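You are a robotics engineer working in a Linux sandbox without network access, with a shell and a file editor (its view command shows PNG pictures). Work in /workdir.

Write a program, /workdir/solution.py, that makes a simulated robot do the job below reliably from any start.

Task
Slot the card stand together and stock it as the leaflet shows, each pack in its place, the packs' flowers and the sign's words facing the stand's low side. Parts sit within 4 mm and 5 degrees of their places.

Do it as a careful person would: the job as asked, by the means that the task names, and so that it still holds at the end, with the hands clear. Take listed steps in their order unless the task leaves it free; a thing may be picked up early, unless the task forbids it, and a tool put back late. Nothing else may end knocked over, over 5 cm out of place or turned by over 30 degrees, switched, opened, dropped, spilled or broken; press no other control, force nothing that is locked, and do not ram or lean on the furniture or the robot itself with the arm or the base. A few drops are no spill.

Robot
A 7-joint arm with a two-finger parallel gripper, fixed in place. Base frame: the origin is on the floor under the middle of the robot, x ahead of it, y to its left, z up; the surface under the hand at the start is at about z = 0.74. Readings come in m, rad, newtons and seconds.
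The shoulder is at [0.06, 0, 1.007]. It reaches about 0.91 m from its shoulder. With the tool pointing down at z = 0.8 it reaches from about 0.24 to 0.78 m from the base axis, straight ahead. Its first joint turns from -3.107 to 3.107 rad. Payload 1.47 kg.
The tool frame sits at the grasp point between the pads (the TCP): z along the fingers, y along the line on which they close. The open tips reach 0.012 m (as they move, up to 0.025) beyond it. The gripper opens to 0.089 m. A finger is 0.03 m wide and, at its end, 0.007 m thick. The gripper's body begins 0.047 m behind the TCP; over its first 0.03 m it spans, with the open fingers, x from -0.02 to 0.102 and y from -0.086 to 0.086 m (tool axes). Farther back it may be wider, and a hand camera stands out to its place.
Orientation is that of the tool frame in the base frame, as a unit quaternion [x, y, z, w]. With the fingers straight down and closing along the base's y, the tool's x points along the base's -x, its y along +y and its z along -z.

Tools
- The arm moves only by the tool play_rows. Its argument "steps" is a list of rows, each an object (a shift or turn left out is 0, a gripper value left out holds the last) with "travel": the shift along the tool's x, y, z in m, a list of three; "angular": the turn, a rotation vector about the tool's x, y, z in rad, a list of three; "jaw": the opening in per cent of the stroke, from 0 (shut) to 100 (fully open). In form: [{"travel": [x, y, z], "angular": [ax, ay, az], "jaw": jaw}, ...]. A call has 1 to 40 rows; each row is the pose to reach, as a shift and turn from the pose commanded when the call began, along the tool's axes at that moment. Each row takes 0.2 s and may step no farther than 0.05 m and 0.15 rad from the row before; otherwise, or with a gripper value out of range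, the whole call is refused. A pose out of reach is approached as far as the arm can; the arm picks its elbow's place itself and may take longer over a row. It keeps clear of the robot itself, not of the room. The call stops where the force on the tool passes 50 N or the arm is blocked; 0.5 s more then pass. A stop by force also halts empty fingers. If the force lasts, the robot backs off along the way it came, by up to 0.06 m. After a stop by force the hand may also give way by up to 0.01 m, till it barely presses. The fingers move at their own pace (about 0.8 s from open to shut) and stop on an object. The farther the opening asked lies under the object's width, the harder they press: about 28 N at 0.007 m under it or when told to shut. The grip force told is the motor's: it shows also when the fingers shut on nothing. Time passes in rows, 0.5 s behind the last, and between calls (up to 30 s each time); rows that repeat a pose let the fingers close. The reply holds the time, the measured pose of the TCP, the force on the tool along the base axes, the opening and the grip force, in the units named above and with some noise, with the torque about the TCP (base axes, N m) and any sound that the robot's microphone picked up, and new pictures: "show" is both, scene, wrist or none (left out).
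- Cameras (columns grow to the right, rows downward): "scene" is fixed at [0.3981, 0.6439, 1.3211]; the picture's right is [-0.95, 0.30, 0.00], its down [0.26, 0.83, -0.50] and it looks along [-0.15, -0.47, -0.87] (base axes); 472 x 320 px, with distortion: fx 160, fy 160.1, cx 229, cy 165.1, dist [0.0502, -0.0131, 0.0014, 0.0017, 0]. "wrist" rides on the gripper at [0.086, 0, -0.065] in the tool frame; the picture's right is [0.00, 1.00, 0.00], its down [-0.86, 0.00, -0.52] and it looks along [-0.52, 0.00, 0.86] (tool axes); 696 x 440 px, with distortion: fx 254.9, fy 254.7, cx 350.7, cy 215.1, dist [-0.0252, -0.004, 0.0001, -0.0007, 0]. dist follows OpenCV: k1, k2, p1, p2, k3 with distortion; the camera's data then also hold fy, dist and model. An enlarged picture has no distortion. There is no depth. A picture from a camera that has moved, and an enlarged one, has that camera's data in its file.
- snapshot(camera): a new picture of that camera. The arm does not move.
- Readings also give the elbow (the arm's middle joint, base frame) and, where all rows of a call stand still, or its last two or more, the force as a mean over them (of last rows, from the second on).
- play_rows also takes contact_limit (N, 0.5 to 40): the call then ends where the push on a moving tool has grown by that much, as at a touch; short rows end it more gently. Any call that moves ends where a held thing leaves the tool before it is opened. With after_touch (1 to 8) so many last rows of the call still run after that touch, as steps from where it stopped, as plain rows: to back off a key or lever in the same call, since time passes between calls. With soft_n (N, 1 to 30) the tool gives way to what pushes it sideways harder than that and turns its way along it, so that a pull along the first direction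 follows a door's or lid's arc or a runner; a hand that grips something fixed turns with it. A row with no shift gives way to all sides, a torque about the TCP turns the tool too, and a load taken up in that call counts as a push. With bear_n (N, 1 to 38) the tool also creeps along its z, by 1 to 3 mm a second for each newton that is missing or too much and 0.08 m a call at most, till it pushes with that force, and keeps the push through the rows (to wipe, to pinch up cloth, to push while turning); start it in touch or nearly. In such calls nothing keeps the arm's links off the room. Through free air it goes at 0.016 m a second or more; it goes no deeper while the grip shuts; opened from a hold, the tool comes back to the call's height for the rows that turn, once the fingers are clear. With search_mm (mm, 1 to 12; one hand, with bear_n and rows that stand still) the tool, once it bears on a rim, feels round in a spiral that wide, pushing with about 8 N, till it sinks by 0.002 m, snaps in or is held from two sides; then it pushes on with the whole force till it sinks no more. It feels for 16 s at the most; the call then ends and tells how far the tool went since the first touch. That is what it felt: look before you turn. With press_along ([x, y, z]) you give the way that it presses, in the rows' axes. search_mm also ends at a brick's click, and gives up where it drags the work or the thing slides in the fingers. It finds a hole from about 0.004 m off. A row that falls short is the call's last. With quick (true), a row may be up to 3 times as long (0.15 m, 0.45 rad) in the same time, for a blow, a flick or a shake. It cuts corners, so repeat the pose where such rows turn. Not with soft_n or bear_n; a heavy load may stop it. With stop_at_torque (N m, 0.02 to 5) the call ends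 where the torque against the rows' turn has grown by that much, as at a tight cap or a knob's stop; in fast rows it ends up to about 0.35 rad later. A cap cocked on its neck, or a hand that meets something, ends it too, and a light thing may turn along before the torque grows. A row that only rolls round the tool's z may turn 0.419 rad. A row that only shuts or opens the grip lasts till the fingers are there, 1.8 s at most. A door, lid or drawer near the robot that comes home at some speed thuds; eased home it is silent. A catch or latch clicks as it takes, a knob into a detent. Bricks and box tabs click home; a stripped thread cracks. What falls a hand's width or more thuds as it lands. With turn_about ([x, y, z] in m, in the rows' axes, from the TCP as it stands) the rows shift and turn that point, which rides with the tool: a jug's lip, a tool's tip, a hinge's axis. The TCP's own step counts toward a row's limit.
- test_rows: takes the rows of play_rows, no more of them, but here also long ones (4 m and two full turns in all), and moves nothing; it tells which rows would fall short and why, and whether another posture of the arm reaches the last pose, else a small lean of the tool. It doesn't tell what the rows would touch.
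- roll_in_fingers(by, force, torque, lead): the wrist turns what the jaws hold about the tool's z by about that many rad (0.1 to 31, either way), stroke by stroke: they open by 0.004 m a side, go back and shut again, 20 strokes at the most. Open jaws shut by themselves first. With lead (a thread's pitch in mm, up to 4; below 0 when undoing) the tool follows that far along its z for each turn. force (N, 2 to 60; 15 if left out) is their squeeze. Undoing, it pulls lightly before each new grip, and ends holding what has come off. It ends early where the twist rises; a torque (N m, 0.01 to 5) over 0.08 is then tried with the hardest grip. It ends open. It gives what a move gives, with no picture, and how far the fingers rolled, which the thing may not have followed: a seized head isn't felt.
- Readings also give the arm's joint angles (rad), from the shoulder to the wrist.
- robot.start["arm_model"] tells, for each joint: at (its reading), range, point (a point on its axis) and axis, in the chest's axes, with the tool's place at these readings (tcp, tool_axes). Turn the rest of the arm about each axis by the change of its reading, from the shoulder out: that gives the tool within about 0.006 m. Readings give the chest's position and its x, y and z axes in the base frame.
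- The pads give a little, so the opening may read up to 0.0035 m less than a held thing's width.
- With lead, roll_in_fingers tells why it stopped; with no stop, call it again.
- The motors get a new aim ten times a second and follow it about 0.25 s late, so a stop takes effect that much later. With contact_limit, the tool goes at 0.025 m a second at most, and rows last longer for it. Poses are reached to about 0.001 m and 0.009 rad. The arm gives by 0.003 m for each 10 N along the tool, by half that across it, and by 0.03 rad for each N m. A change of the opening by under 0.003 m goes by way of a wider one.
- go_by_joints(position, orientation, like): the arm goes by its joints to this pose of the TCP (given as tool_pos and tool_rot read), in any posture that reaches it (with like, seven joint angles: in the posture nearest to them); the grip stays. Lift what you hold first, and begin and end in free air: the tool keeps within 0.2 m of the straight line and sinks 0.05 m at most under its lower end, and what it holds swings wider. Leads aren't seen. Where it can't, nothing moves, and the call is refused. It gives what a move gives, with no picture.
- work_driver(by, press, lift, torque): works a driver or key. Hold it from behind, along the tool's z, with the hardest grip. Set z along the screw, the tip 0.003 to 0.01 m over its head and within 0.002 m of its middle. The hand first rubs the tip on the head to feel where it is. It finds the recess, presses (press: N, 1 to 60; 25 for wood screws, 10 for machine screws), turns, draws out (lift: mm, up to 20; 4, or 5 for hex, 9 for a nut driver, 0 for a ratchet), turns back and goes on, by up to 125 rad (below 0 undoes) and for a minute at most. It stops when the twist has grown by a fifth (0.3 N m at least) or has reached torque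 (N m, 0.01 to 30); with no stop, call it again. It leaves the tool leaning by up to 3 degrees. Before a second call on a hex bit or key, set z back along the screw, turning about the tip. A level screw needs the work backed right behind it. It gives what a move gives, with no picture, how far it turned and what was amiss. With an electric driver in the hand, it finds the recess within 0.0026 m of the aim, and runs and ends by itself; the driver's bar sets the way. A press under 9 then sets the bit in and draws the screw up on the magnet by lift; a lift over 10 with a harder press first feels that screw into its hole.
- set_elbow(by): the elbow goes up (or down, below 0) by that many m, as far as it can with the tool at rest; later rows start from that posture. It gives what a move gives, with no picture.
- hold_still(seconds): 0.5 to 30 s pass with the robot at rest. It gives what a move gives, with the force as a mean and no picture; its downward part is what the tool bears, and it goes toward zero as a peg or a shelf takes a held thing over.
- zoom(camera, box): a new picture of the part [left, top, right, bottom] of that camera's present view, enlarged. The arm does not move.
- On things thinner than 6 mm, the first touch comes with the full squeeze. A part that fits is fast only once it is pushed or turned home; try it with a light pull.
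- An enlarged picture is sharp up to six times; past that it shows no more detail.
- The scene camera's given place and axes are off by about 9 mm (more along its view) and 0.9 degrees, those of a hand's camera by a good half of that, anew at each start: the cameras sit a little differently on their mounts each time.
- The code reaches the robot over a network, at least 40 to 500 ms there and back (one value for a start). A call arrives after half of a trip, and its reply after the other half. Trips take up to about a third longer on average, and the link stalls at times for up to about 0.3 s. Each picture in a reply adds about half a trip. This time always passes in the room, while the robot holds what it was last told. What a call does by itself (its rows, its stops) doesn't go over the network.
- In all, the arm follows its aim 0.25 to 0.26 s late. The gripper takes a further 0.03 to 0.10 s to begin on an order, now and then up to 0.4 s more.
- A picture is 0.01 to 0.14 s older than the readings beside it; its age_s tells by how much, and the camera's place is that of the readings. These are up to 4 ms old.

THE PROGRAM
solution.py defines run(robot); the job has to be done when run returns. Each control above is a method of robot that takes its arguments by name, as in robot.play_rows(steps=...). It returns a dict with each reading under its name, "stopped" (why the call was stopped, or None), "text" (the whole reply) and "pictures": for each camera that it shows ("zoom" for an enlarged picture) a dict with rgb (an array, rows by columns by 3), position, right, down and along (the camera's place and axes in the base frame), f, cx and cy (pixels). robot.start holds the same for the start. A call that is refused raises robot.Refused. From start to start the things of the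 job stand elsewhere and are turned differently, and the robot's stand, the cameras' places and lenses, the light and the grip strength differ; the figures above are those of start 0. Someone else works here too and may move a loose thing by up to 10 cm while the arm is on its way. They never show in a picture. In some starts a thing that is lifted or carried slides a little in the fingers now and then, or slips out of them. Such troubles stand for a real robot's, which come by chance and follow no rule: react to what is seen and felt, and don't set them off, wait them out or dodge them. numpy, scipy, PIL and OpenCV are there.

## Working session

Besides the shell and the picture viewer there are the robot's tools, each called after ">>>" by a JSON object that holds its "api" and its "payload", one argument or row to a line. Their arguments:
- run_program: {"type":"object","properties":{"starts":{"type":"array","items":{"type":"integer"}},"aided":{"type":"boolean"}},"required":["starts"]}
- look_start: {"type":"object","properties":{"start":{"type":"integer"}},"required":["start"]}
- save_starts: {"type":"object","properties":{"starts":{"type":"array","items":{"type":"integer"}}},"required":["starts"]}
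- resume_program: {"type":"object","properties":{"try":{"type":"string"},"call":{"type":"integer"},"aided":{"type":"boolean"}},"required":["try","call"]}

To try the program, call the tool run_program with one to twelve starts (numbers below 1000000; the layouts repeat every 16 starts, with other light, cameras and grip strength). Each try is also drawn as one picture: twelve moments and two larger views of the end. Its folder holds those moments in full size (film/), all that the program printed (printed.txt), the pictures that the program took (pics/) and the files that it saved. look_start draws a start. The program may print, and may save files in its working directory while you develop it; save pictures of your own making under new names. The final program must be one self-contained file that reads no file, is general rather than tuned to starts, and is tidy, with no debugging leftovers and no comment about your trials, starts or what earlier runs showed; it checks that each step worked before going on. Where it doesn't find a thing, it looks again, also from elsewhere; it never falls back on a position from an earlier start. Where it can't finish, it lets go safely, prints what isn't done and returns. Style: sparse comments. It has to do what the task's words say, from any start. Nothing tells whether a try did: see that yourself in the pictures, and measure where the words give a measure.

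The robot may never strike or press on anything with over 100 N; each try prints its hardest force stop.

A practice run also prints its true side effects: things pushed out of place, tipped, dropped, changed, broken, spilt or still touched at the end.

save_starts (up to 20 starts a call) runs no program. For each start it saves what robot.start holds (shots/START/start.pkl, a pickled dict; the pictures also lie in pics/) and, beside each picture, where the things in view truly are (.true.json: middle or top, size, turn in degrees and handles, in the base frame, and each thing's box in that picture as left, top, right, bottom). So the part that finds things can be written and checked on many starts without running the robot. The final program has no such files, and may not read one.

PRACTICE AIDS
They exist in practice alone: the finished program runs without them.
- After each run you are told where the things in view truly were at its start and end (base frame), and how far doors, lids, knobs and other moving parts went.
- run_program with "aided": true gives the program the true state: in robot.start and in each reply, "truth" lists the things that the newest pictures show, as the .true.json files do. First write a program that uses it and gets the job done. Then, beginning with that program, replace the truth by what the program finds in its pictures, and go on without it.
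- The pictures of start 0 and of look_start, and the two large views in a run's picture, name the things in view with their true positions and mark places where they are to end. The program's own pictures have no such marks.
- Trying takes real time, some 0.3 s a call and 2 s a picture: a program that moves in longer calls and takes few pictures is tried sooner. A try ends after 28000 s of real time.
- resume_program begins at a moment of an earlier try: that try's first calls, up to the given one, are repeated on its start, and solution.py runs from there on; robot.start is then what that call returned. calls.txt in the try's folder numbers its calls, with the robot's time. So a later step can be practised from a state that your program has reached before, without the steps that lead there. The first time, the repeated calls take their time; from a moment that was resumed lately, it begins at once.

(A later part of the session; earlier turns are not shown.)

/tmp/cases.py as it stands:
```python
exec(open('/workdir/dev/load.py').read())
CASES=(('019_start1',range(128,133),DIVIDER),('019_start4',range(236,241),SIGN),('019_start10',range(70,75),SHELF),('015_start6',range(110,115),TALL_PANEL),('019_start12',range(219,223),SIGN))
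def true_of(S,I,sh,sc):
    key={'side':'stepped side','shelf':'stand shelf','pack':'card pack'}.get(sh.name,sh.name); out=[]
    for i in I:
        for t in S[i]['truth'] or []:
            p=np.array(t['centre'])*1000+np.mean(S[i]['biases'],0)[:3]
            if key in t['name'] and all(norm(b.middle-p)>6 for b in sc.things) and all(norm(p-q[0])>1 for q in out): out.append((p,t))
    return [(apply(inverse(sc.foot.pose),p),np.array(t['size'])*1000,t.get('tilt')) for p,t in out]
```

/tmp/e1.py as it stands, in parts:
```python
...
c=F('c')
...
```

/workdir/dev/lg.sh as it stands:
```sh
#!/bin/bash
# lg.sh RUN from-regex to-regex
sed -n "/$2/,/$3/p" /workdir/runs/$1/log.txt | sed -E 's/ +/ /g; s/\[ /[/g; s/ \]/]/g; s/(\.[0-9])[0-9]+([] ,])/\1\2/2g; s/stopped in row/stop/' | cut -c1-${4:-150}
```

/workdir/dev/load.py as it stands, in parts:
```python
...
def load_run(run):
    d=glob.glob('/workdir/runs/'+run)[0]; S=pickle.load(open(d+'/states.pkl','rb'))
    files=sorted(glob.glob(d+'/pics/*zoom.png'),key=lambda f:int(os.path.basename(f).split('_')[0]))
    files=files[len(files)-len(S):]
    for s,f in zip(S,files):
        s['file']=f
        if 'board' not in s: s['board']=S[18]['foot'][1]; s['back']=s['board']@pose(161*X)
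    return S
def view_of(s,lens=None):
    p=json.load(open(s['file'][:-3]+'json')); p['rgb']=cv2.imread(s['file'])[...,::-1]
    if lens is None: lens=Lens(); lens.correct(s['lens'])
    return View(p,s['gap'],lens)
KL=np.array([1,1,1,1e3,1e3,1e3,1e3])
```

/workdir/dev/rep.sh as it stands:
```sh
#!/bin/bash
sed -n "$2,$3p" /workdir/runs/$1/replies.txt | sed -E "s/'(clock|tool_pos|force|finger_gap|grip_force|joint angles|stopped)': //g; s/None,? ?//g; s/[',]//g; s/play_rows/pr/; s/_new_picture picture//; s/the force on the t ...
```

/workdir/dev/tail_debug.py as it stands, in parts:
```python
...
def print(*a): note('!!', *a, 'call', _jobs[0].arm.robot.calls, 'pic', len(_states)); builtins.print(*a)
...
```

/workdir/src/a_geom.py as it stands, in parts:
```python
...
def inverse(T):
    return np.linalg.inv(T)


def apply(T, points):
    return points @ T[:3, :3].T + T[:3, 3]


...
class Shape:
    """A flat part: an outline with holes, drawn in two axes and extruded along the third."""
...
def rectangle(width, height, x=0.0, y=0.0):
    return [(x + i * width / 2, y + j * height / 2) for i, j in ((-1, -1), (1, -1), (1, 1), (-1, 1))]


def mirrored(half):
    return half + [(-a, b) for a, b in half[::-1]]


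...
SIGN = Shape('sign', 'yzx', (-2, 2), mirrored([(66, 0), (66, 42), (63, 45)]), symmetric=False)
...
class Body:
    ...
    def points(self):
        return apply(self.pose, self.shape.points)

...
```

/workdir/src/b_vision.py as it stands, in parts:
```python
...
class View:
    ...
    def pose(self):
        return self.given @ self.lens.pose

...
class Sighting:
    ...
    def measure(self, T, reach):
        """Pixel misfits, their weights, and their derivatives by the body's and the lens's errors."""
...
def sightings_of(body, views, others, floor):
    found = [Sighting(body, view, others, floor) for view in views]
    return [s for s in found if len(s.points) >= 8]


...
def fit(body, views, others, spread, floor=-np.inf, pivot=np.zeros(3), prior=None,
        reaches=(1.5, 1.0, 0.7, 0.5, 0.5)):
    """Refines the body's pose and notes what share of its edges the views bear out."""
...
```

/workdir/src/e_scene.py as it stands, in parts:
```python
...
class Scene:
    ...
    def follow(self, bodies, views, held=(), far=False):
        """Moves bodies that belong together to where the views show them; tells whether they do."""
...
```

View /tmp/m.png

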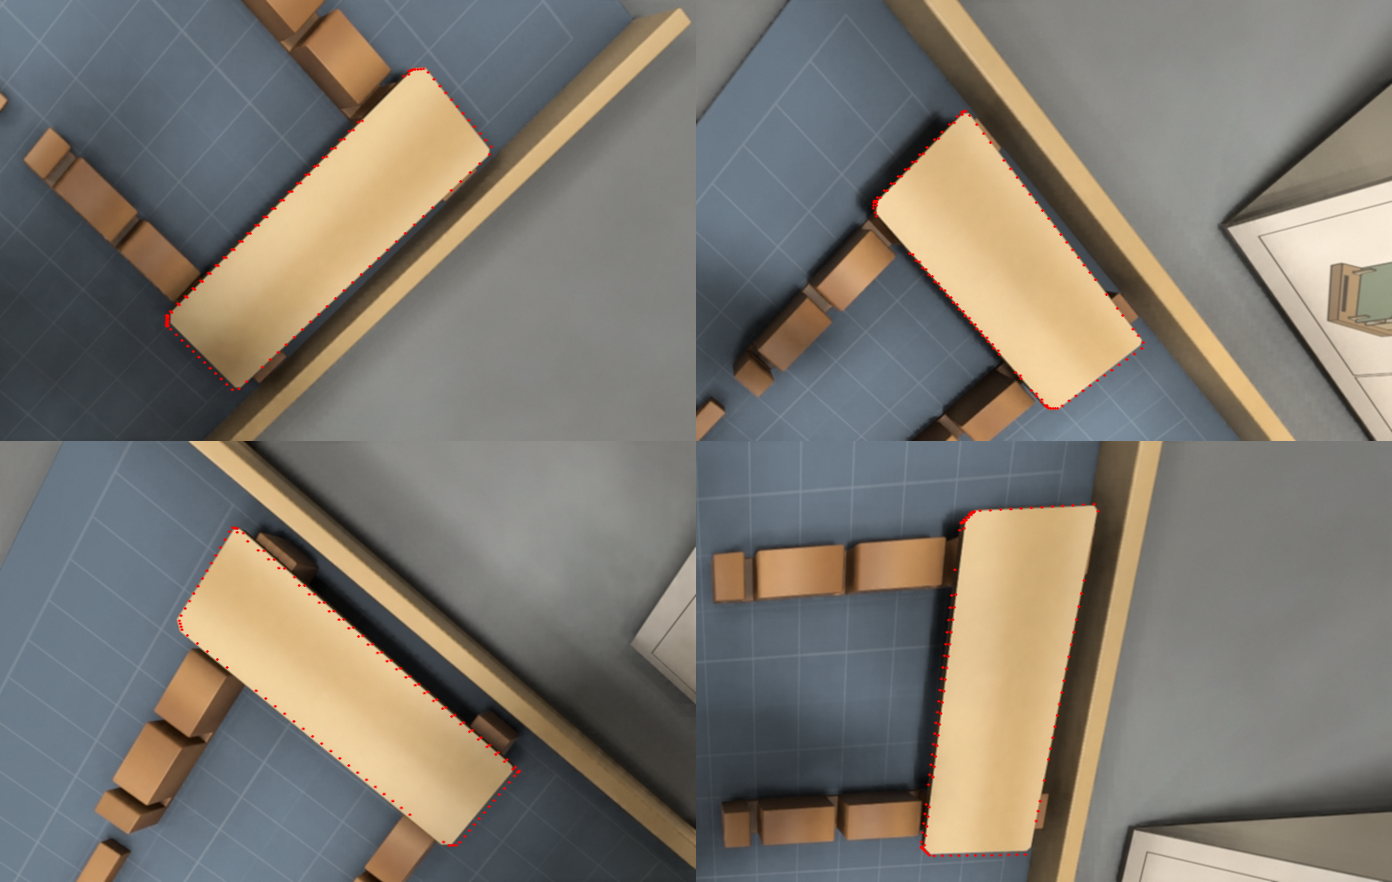

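```bash
cd /workdir && cat > /tmp/f7.py <<'E'
exec(open('/tmp/cases.py').read())
S=load_run('019_start3'); sc=scene_of(S[211]); b=sc.loose.pop(); V=[view_of(S[i]) for i in range(211,215)]
for w,h,t in product((64.5,65,65.5,66),(45,45.5,46),(2,)):
    sh=Shape('sign','yzx',(-t,t),mirrored([(w-1,0),(w,1),(w,h-3),(w-3,h)]),symmetric=False); c=Body(sh,b.pose); sc.measure(c,V,1.5); print(w,h,t,round(c.support,2),apply(inverse(sc.foot.pose),c.middle),[round(fit(replace(c),[v],[],(2,2,2,.02,.02,.02)),2) for v in V])
for i in range(207,215):
    v=view_of(S[i]); s2=scene_of(S[i]); s2.follow([s2.board]+s2.racks,[v]); print(json.load(open(S[i]['file'][:-3]+'json')).get('age_s'))
print(S[211]['lens']*KL)
E
python3 /tmp/f7.py; dev/rep.sh 019_start3 594 607
```

```text
64.5 45 2 0.7 [110.45 278.6   21.52] [0.73, 0.72, 0.76, 0.79]
64.5 45.5 2 0.75 [110.2  278.79  20.9 ] [0.75, 0.79, 0.78, 0.92]
64.5 46 2 0.78 [110.09 278.69  21.19] [0.78, 0.81, 0.78, 0.91]
65 45 2 0.72 [110.51 278.44  21.18] [0.76, 0.75, 0.76, 0.58]
65 45.5 2 0.82 [110.19 278.48  20.83] [0.77, 0.78, 0.77, 0.91]
65 46 2 0.87 [110.3  278.47  20.65] [0.78, 0.82, 0.75, 0.9]
65.5 45 2 0.77 [110.49 278.19  20.34] [0.93, 0.86, 0.76, 0.89]
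65.5 45.5 2 0.79 [110.43 278.17  20.34] [0.72, 0.81, 0.76, 0.91]
65.5 46 2 0.78 [110.35 278.54  20.53] [0.79, 0.74, 0.91, 0.91]
66 45 2 0.71 [110.76 277.69  19.72] [0.92, 0.86, 0.57, 0.89]
66 45.5 2 0.72 [110.56 277.61  20.04] [0.89, 0.84, 0.84, 0.91]
66 46 2 0.69 [110.36 279.24  20.56] [0.78, 0.75, 0.78, 0.9]
  board 0.81 [-0.54 -0.13 -0.17] [ 0.    0.   -0.06]
0.107
  board 0.81 [-0.26  0.03 -0.3 ] [ 0.  0. -0.]
0.091
  board 0.79 [-0.16 -0.05 -0.1 ] [ 0.    0.   -0.02]
0.106
  board 0.78 [-0.23  0.15  0.02] [ 0.  0. -0.]
0.104
  board 0.97 [-0.31 -0.09 -0.07] [ 0.    0.   -0.02]
0.101
  board 0.86 [-0.47  0.05  0.02] [ 0.    0.   -0.06]
0.12
  board 0.95 [ 0.17  0.07 -0.04] [0.   0.   0.02]
0.099
  board 0.94 [-0.19 -0.04 -0.  ] [ 0.    0.   -0.01]
0.112
[ 1.12  0.48 -0.17  7.53 -2.63 -3.59  0.6 ]
594 zoom [glances look_at ] 0 {} []
595 pr [look_at travel] 9 {1226.6 [0.3021 0.554 1.0046] [-0.7 0.0 0.1] 0.0885 0.0 [1.061 0.534 0.052 1.203 0.133 1.477 -1.981] } []
596 zoom [glances look_at ] 0 {} []
597 pr [look_at swing_over] 2 {1228.5 [0.3015 0.5526 1.0531] [-0.3 -0.1 0.7] 0.0885 0.1 [1.054 0.56 0.065 1.025 0.126 1.627 -1.958] } []
598 go_by_joints [glances look_at swing_over take_posture] 0 {1231.6 [0.1297 0.6403 1.0539] [-0.1 0.2 0.2] 0.0885 0.0 [1.457 0.461 0.005 1.223 0.003 1.283 -0.044] } []
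599 pr [look_at travel] 9 {1234.4 [0.1299 0.6395 0.8956] [0.3 -0.1 0.3] 0.0885 0.0 [1.436 0.524 0.03 1.585 -0.012 0.86 -0.037] } []
600 zoom [glances look_at ] 0 {} []
601 pr [look_at travel] 14 {1238.6 [0.3843 0.6223 1.0035] [-0.1 0.0 0.3] 0.0885 0.2 [1.051 0.761 0.031 0.885 0.054 1.337 -0.436] } []
602 zoom [glances look_at ] 0 {} []
603 pr [look_at swing_over] 2 {1240.7 [0.3837 0.622 1.0514] [1.7 0.2 -0.3] 0.0885 0.1 [1.054 0.908 0.037 0.489 0.045 1.587 -0.421] } []
604 go_by_joints [glances look_at swing_over take_posture] 0 {1242.8 [0.1979 0.5603 1.0539] [0.4 -0.6 0.4] 0.0885 0.1 [1.22 0.262 0.063 1.494 0.136 1.293 -1.044] } []
605 pr [look_at travel] 9 {1245.4 [0.1989 0.5597 0.9212] [0.0 -0.1 1.0] 0.0885 0.1 [1.197 0.328 0.091 1.784 0.147 0.941 -1.089] } []
606 zoom [glances look_at ] 0 {} []
607 pr [look_at swing_over] 4 {1248.0 [0.1983 0.5598 1.0539] [-0.2 0.7 -1.2] 0.0885 0.0 [1.175 0.262 0.115 1.494 0.122 1.295 -1.033] } []
```

```bash
cd /workdir && cat > /tmp/f8.py <<'E'
exec(open('/tmp/cases.py').read())
sets=[]
S=load_run('019_start3'); sc=scene_of(S[211]); b=sc.loose.pop(); sets.append((sc,b,[view_of(S[i]) for i in range(211,215)]))
for run in ('019_start2','019_start5','019_start7'):
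    S=load_run(run); sc=scene_of(S[-1]); b=[b for b in sc.placed if b.shape is SIGN][0]; V=[view_of(s) for s in S[-5:]]; sc.follow(sc.stand,V); sc.placed.remove(b); sets.append((sc,b,V))
    sc=scene_of(S[19]); b=[b for b in sc.loose if b.shape is SIGN][0]; sc.loose.remove(b); sets.append((sc,b,[view_of(s) for s in S[6:16]]))
for w,h,t,bv in [(66,45,2,3),(65,45,2,3),(65,46,2,3),(65,46,2,4),(65,46,2,2),(65,46,1.5,3),(65,46,2.5,3),(65,47,2,3),(64,46,2,3)]:
    sh=Shape('sign','yzx',(-t,t),mirrored([(w-1,0),(w,1),(w,h-bv),(w-bv,h)]),symmetric=False); o=[]
    for sc,b,V in sets:
        c=Body(sh,b.pose); sc.measure(c,V,1); o.append((round(c.support,2),round(c.pose[2,3]-sc.level,1)))
    print(w,h,t,bv,o)
F=[]
for run in ('019_start2','019_start5','019_start7','015_start6'):
    S=load_run(run); F.append((scene_of(S[19]).foot,[view_of(s) for s in S[2:6]+S[16:17]]))
for L in (130,131,132,133,134):
    sh=Shape('foot','xyz',(0,16),rectangle(146,210,-9),[rectangle(105,7,0,83.5),rectangle(105,7,0,-83.5),rectangle(5,L,-69)]); o=[]
    for f,V in F:
        m=[]
        for s in sightings_of(Body(sh,f.pose),V,[],-1e9):
            mis,w,sl,_=s.measure(f.pose,1.5); k=(abs(s.points[:,0]+69)<2)&(s.points[:,2]>15.9)&(abs(s.points[:,1])<80)
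            m+=list((mis/sl[:,1]*np.sign(s.points[:,1]))[k])
        o.append(round(np.median(m),2))
    print(L,o)
E
python3 /tmp/f8.py
```

```text
  foot 0.93 [0.01 0.12 0.08] [0.   0.   0.02]
  foot 0.95 [-0.04  0.02  0.14] [0. 0. 0.]
  foot 0.93 [-0.13 -0.    0.15] [ 0.    0.   -0.01]
66 45 2 3 [(0.7, 21.3), (0.85, 3.1), (0.8, 1.5), (0.86, 2.3), (0.68, 1.1), (0.77, 2.5), (0.65, 6.1)]
65 45 2 3 [(0.9, 21.5), (0.9, 3.2), (0.82, 2.4), (0.89, 2.8), (0.74, 2.1), (0.8, 2.6), (0.76, 2.9)]
65 46 2 3 [(0.87, 21.0), (0.9, 2.4), (0.83, 1.4), (0.88, 2.4), (0.7, 0.8), (0.81, 2.6), (0.68, 3.1)]
65 46 2 4 [(0.82, 21.2), (0.87, 2.5), (0.79, 1.9), (0.86, 2.9), (0.7, 2.5), (0.79, 2.6), (0.67, 3.0)]
65 46 2 2 [(0.81, 21.0), (0.86, 2.3), (0.78, 1.1), (0.85, 2.3), (0.68, 0.1), (0.77, 2.4), (0.75, 0.6)]
65 46 1.5 3 [(0.94, 21.4), (0.91, 2.7), (0.83, 1.9), (0.9, 2.5), (0.68, 1.7), (0.8, 2.6), (0.75, 1.3)]
65 46 2.5 3 [(0.81, 20.5), (0.83, 2.5), (0.77, 0.5), (0.89, 2.5), (0.74, 0.2), (0.81, 2.6), (0.6, 2.4)]
65 47 2 3 [(0.81, 20.0), (0.9, 1.6), (0.81, 0.6), (0.88, 2.2), (0.71, -0.2), (0.82, 2.4), (0.67, 4.7)]
64 46 2 3 [(0.76, 20.8), (0.86, 2.3), (0.79, 2.1), (0.84, 2.7), (0.67, 2.0), (0.76, 2.5), (0.67, 4.6)]
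130 [0.4, -0.36, 0.43, 0.28]
131 [0.12, -0.05, 0.31, -0.03]
132 [-0.12, -0.19, 0.18, -0.08]
133 [-0.65, -0.44, 0.31, -0.42]
134 [-0.9, -0.41, -0.16, -0.47]
```

```bash
cd /workdir && for s in 2 5 7; do dev/lg.sh 019_start$s '^low panel' '^front div' | grep gap | cut -c1-20;  dev/lg.sh 019_start$s '^sign' '^review' 120; done; dev/lg.sh 019_start4 '^right side' '^front shelf' 130
```

```text
 gap 3.9 4.0 [0.3, -
sign 1186.9 call 556
 hold True 4.0 18.0 [-0. 70.1 51.19] [104.0 -104.0 37.8] lean 39
 look 0.84 [0.1 0.7 -0.0] [-0. 0.0 0.1]
 gap 4.0 4.0 [-0.1, 0.9, -0.6] [0.74 0.2 -0.7] [-0.0 0.0 -0.0]
 group 0.93
 held 0.93 [0.0 -0.2 0.3] [-0.2 0.1 -0.2]
 foot 0.91 [0.1 0.2 -0.0] [0. -0. -0.1]
 down 19.9 21 [-0.6, 0.0, -0.3] None
 held 0.93 [0.0 -0.0 0.0] [-0.0 0.0 -0.1]
 foot 0.87 [0.4 -0.5 0.0] [-0. 0. -0.1]
 down 10.3 10 [-0.6, 0.3, 0.2] None
 foot 0.93 [0.0 0.1 -0.1] [-0. -0.0 0.0]
 seen 0.88 [0.5 -0.3 0.0] [-0.1 0.1 -0.1]
orient sign [1.194, 1.0, 0.9, 0.9]
hues []
 foot 0.93 [0.0 0.1 0.2] [0.0 -0.0 0.0]
review side 0.84 [0.1 0.6 -0.1] [0.0 0.1 -0.0] 
 gap 4.2 4.0 [0.4, -
sign 1002.6 call 471
 hold True 4.0 18.0 [-0. 70.1 51.19] [104.0 -104.0 37.8] lean 40
 look 0.77 [-0.0 0.4 -0.] [-0. -0. 0.0]
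 gap 4.1 4.0 [-0.3, -0.4, 0.7] [-0.31 -0.3 1.2] [0.0 -0.1 0.0]
 group 0.77
 held 0.88 [-0.1 -0.0 0.0] [-0.0 -0.0 0.0]
 foot 0.9 [0.08 0.0 0.0] [-0. 0. -0.0]
 down 20.8 21 [0.0, 0.1, -0.3] None
 held 0.68 [0.1 -0. 0.] [-0.0 0.1 -0.1]
 foot 0.89 [-0.0 -0.2 0.1] [-0.0 0.0 -0.1]
 down 9.9 10 [0.0, -0.6, 0.2] None
 foot 0.95 [0.6 0.3 0.1] [0. 0. -0.]
 seen 0.93 [0.8 0.5 -2.8] [0.1 1.2 0.0]
orient sign [1.239, 1.0, 0.9, 0.9]
hues []
!! sign: the hand cannot get hold of it call 492 pic 184
 foot 0.94 [-0.1 -0.0 0.1] [0. 0. 0.]
 foot 0.93 [0.0 0.0 0.1] [0. 0. 0.]
 seen 0.91 [2.2 0.9 -3.4] [0.0 0.2 0.0]
 foot 0.96 [-0.0 -0.2 0.0] [0.0 -0. -0.0]
 seen 0.88 [-1.5 1.3 1.3] [0.0 1.8 0.0]
orient sign [1.157, 0.9, 0.9, 0.9]
hues []
 foot 0.94 [-0.0 0.1 0.1] [-0. -0.0 0.0]
review side 0.84 [0.3 0.3 -0.1] [-0. -0.0 -0.0] 
 gap 4.1 4.0 [0.4, 0
 gap 3.8 4.0 [-0.4, 
sign 1277.3 call 621
 seen 0.95 [-4.6 -339.0 -2.9] [-2.3 -0.6 -179.7]
 seen 0.81 [-5.8 -338.3 -0.0] [-0.3 -0.2 -179.6]
 seen 0.85 [-5.4 -338.4 0.0] [0.3 -0.1 -179.6]
 seen 0.81 [-5.6 -338.4 -0.0] [0.2 -0.1 -179.5]
orient sign [0.838, 1.1, 0.9, 0.9]
hues []
 hold True 4.0 18.0 [-0. 70.1 51.19] [104.0 -104.0 37.8] lean 40
 gap 4.2 4.0 [-0.4, 0.2, 0.0] [0.88 -0.6 0.2] [-0.2 -0.0 0.1]
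 group 0.88
 held 0.93 [-0.1 0.3 -0.4] [0.2 0.0 -0.1]
 foot 0.9 [-0.19 0.1 -0.] [0. -0. 0.0]
 down 20.9 21 [0.5, 0.0, -0.2] None
 held 0.79 [-0.0 0.0 -0.0] [0.0 0.0 -0.1]
 foot 0.89 [0.1 -0.0 0.] [-0. -0. 0.0]
 down 10.7 10 [-0.6, 0.6, 2.2] None
 foot 0.94 [0.1 -0.2 -0.1] [-0. -0.0 0.0]
 seen 0.76 [0.4 0.5 0.1] [-0.2 0.1 0.1]
 foot 0.95 [0.0 0.4 -0.1] [-0.0 -0.0 -0.0]
 seen 0.75 [-0.0 0.0 0.2] [-0.3 0.2 0.2]
 foot 0.95 [0.0 -0.1 0.0] [-0.0 -0.0 0.0]
 seen 0.75 [0.0 0.2 0.2] [-0.0 -0.1 0.2]
 foot 0.95 [0.0 -0.0 0.0] [-0.0 -0.0 -0.0]
 seen 0.74 [0.0 0.2 0.2] [-0. -0.1 0.2]
orient sign [1.004, 0.8, 0.8, 0.8]
hues []
 foot 0.93 [-0.1 0.0 0.1] [-0. -0. 0.]
review side 0.8 [0.54 0.5 -0.1] [0.0 -0.0 0.1] 
right side 182.7 call 95
 hold True 6.0 20.0 [26. 0. 114.17] [180. 0. 0.] lean 0
 look 0.91 [-0.0 -0.1 -0.1] [-0.1 -0.0 0.0]
 gap 6.2 6.0 [1.0, -0.3, -0.4] [-0.19 -0.1 0.0] [0.1 0.0 -0.0]
 group 0.91
 TRUE SLIP stepped side [10.24 -0.6 -27.8] 16
 held 0.56 [0.0 -0.6 -0.1] [-0.5 0.0 0.0]
 foot 0.95 [-0.3 0.1 -0.1] [-0.0 0.0 -0.]
 stuck 38.6
 down 37.5 21 [-0.7, 0.1, 1.2] stop
 held 0.54 [0.0 -0.5 0.1] [-0.3 -0.0 0.0]
 foot 0.94 [0.2 0.3 -0.2] [-0.0 0.0 0.0]
 stuck 37.7
 down 37.4 21 [1.4, 0.1, 1.7] stop
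 TRUE SLIP stepped side [7.3 0.22 -27.7] 14
 held 0.47 [0.0 -0.8 -0.0] [-0.5 0.0 0.0]
 foot 0.94 [0.0 0.5 -0.0] [0. 0.0 0.1]
 stuck 36.4
 down 35.6 21 [1.3, -0.3, 0.9] stop
 TRUE SLIP stepped side [5.65 -0.5 -27.3] 12
 held 0.48 [0.0 -0.2 0.0] [-0.1 -0.0 -0.0]
 foot 0.93 [-0.3 2.3 -0.0] [-0. 0.0 0.3]
 stuck 34.8
 stuck 33.4
 down 32.4 21 [0.2, -0.1, 0.8] stop
 TRUE SLIP stepped side [2.5 0.2 -25.6] 9
 held 0.56 [0.0 0.0 0.1] [0.1 -0.0 0.1]
 foot 0.96 [-0.5 2.6 -0.] [-0. 0.0 0.2]
 stuck 32.8
 down 32.7 21 [-0.1, -1.2, 2.0] stop
 TRUE SLIP stepped side [3.02 0.4 -25.2] 8
 held 0.53 [0.0 0.1 0.1] [-0.0 -0.0 -0.1]
 foot 0.94 [-0.1 3.2 -0.1] [-0. 0. 0.3]
 stuck 33.1
 down 32.9 21 [-1.4, -0.1, 3.1] stop
 TRUE SLIP stepped side [2.74 0.4 -25.6] 8
 held 0.57 [0.0 0.0 0.1] [0.1 -0.0 -0.0]
 foot 0.95 [-0.0 2.0 0.0] [0. 0.0 0.1]
 stuck 33.4
 down 33.4 21 [0.5, -1.8, 1.4] stop
 TRUE SLIP stepped side [3.08 -0.0 -25.5] 9
 held 0.49 [0.0 -0.0 -0.0] [-0.1 0.0 0.0]
 foot 0.95 [0.3 3.0 -0.0] [-0.0 0.0 0.5]
 stuck 33.1
 down 33.1 21 [-0.1, -2.0, 2.9] stop
!! right side: it does not go in call 146 pic 51
 foot 0.95 [-0.1 1.1 -0.0] [-0. 0.0 0.1]
 spot [108.04 -63.7 -1.5] [0. 0. 88.0]
 set [-0.77 -0.5 31.6] [-0.0 0.3 0.4] [0.2, -0.4, -0.8]
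 seen 0.94 [106.9 27.4 -3.7] [-0.1 0.0 87.6]
 seen 0.93 [106.8 27.4 -3.6] [-0.0 0.0 87.7]
orient side [0.932, 0.4, 0.3, 0.2]
hues []
 hold True 6.0 20.0 [26. 0. 114.17] [180. 0. 0.] lean 0
 gap 5.8 6.0 [-0.3, -0.4, 0.2] [-0.47 0.3 -0.0] [0.0 -0.1 0.0]
 group 0.76
 held 0.8 [-0.14 -0.3 -0.0] [-0.2 -0.0 0.0]
 foot 0.97 [-0.1 0.1 0.2] [0. 0.0 0.0]
 down 21.2 21 [-0.9, 0.5, -0.3] None
 held 0.66 [-0.0 -0.2 -0.0] [-0.1 -0.0 0.0]
 foot 0.97 [-0.0 0.0 0.1] [-0. 0.0 0.]
 down 0.1 -3 [-1.5, -0.6, 6.1] None
 foot 0.95 [0.3 0.0 0.2] [0.0 -0. -0.0]
 seen 0.86 [-0.1 -0.1 -0.3] [-0.0 -0.0 -0.1]
hues []
front shelf 326.1 call 178
```

```bash
cd /workdir && cat dev/watch_test.py; cat dev/plan_test.py; cat dev/lay.py; for s in 1 2 3 4 5 7 10 11 12; do awk -v s=$s '/^[a-z].* call [0-9]+$/{if(n>0)printf "%s:%s=%s ",s,name,h; name=$1"_"$2; n=0; h=""} /^  down/{if($2>($3>0?$3:0)+2.2){n++; h=h $2 "/"}}' runs/019_start$s/log.txt; echo; done
```

```text
exec(open('/workdir/dev/load.py').read())
note=lambda *a:None
def drifts(h,v0,o0,v,others,axis,W=1.0):
    sg=Sighting(h,v0,o0); ih=inverse(v0.tool)@h.pose
    m0,_,s0,h0=sg.measure(h.pose,W); sg.view=v; T=v.tool@ih
    m,w,s,_=sg.measure(T,W)
    use=(h0>.9)&(sg.weights==1)&v.sees(apply(T,sg.points),others)&(abs(sg.tangents@axis)>.9)
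    d=np.where(w>0,m/norm(s[:,:3])-m0/norm(s0[:,:3]),9)
    keys=np.round(sg.points[:,axis==0]).astype(int); out={}
    for k in np.unique(keys[use],axis=0):
        e=use&(keys==k).all(1)
        if e.sum()>1: out[tuple(k)]=np.median(abs(d[e]))
    return out
R={}
for run in sorted(glob.glob('runs/019*/states.pkl')+glob.glob('runs/015*/states.pkl')+glob.glob('runs/02*/states.pkl')):
    run=run.split('/')[1]
    try: S=load_run(run); S[-1]['file']
    except Exception: continue
    for i,s in enumerate(S):
        if s['who'][-2:]==['pick','close_up']:
            v0=view_of(S[i-1]); sc0=scene_of(s); h=unpack(s['held']); g=GRIPS[h.shape]; h.pose=v0.tool@s['in_hand']
            fit(h,[v0],sc0.bodies,(1,1,1,.005,.005,.01),pivot=np.array(g.tip,float)); first=True
        elif s['who'][-1]=='align' and first:
            first=False
            R.setdefault(h.shape.name,[]).append(drifts(h,v0,sc0.bodies,view_of(s),scene_of(s).bodies,g.axis))
for k,L in R.items():
    print(k,len(L))
    for e in sorted({e for d in L for e in d}):
        a=np.array([d[e] for d in L if e in d]); print('   ',e,len(a),np.quantile(a,[.5,.8,.95]))
exec(open('/workdir/dev/lay.py').read())
def kit(n):
    k,foot=layout(n); sc=Scene(Body(FOOT,foot)); sc.mat=Body(slab(332,856,MAT_TOP,TABLE_TOP),foot@pose((-20,-4,0)))
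    cols=iter(['purple','yellow','orange','pink','green','blue'])
    for sh,L in RACKED.items():
        for x,y,z,a in L: sc.loose.append(Body(sh,foot@pose((x,y,z),(a+np.pi*(sh is SIGN))*Z),next(cols) if sh is PACK else '',1))
    sc.add_fixtures(); return k,sc,Planner(sc,k)
def assign(st,sc,k):
    st.part=min((b for b in sc.loose if (b.shape,b.colour)==(st.shape,st.colour)),key=lambda b:norm(b.middle-k.shoulder))
def place(st,sc):
    sc.loose.remove(st.part); st.part.pose=st.seat_on(sc.foot); sc.placed.append(st.part)
if __name__=='__main__' and 'plan_test' in sys.argv[0]:
  for n in (0,3,4,5,6,10,11,12):
    k,sc,pl=kit(n); out=[]; t=time.time()
    for st in leaflet():
        assign(st,sc,k); r=pl.fitting_hold(st,st.part)
        out.append('NONE' if r is None else '%d%s/%d'%(round(np.degrees(angle_between(r[1].tool[:3,2],-Z))),'m'*(r[1].grip is not GRIPS[st.shape]),r[1].opening-r[1].width+.1))
        place(st,sc)
    print(n,*out,round(time.time()-t,1))
exec(open('/workdir/dev/load.py').read())
NAMES={'stepped side':SIDE,'low panel':LOW_PANEL,'tall panel':TALL_PANEL,'stand shelf':SHELF,'divider':DIVIDER}
def layout(n):
    s=pickle.load(open(f'/workdir/shots/{n}/start.pkl','rb'))
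    th=[]
    for c in ('scene','wrist'): th+=json.load(open(f'/workdir/shots/{n}/pics/000_{c}.true.json'))['things']
    f=[t for t in th if 'low panel' in t['name']][0]
    c=np.array(f['centre'])*1000; yaw=np.radians(f['yaw'])+np.pi/2
    if heading(yaw)@c<0: yaw+=np.pi
    foot=pose(c,yaw*Z)@pose((-13,-280,-31.5))
    return Kinematics(s),foot
RACKED={SIDE:[(68,-152,1,0),(68,-198,1,np.pi)],DIVIDER:[(-131,y,2,0) for y in(-150,-195,-240)],SIGN:[(-78,-340,1,0)],
 PACK:[(x,y,1,0) for x in(10,64,120) for y in(-272,-367)],TALL_PANEL:[(x,280,1,0) for x in(50,87,124)],LOW_PANEL:[(13,280,1,0)],SHELF:[(x,280,6,0) for x in(-40,-86,-132)]}

2:middle_tall=14.5/32.8/ 

4:right_side=37.5/37.4/35.6/32.4/32.7/32.9/33.4/33.1/ 
5:yellow_pack=44.3/ 
```

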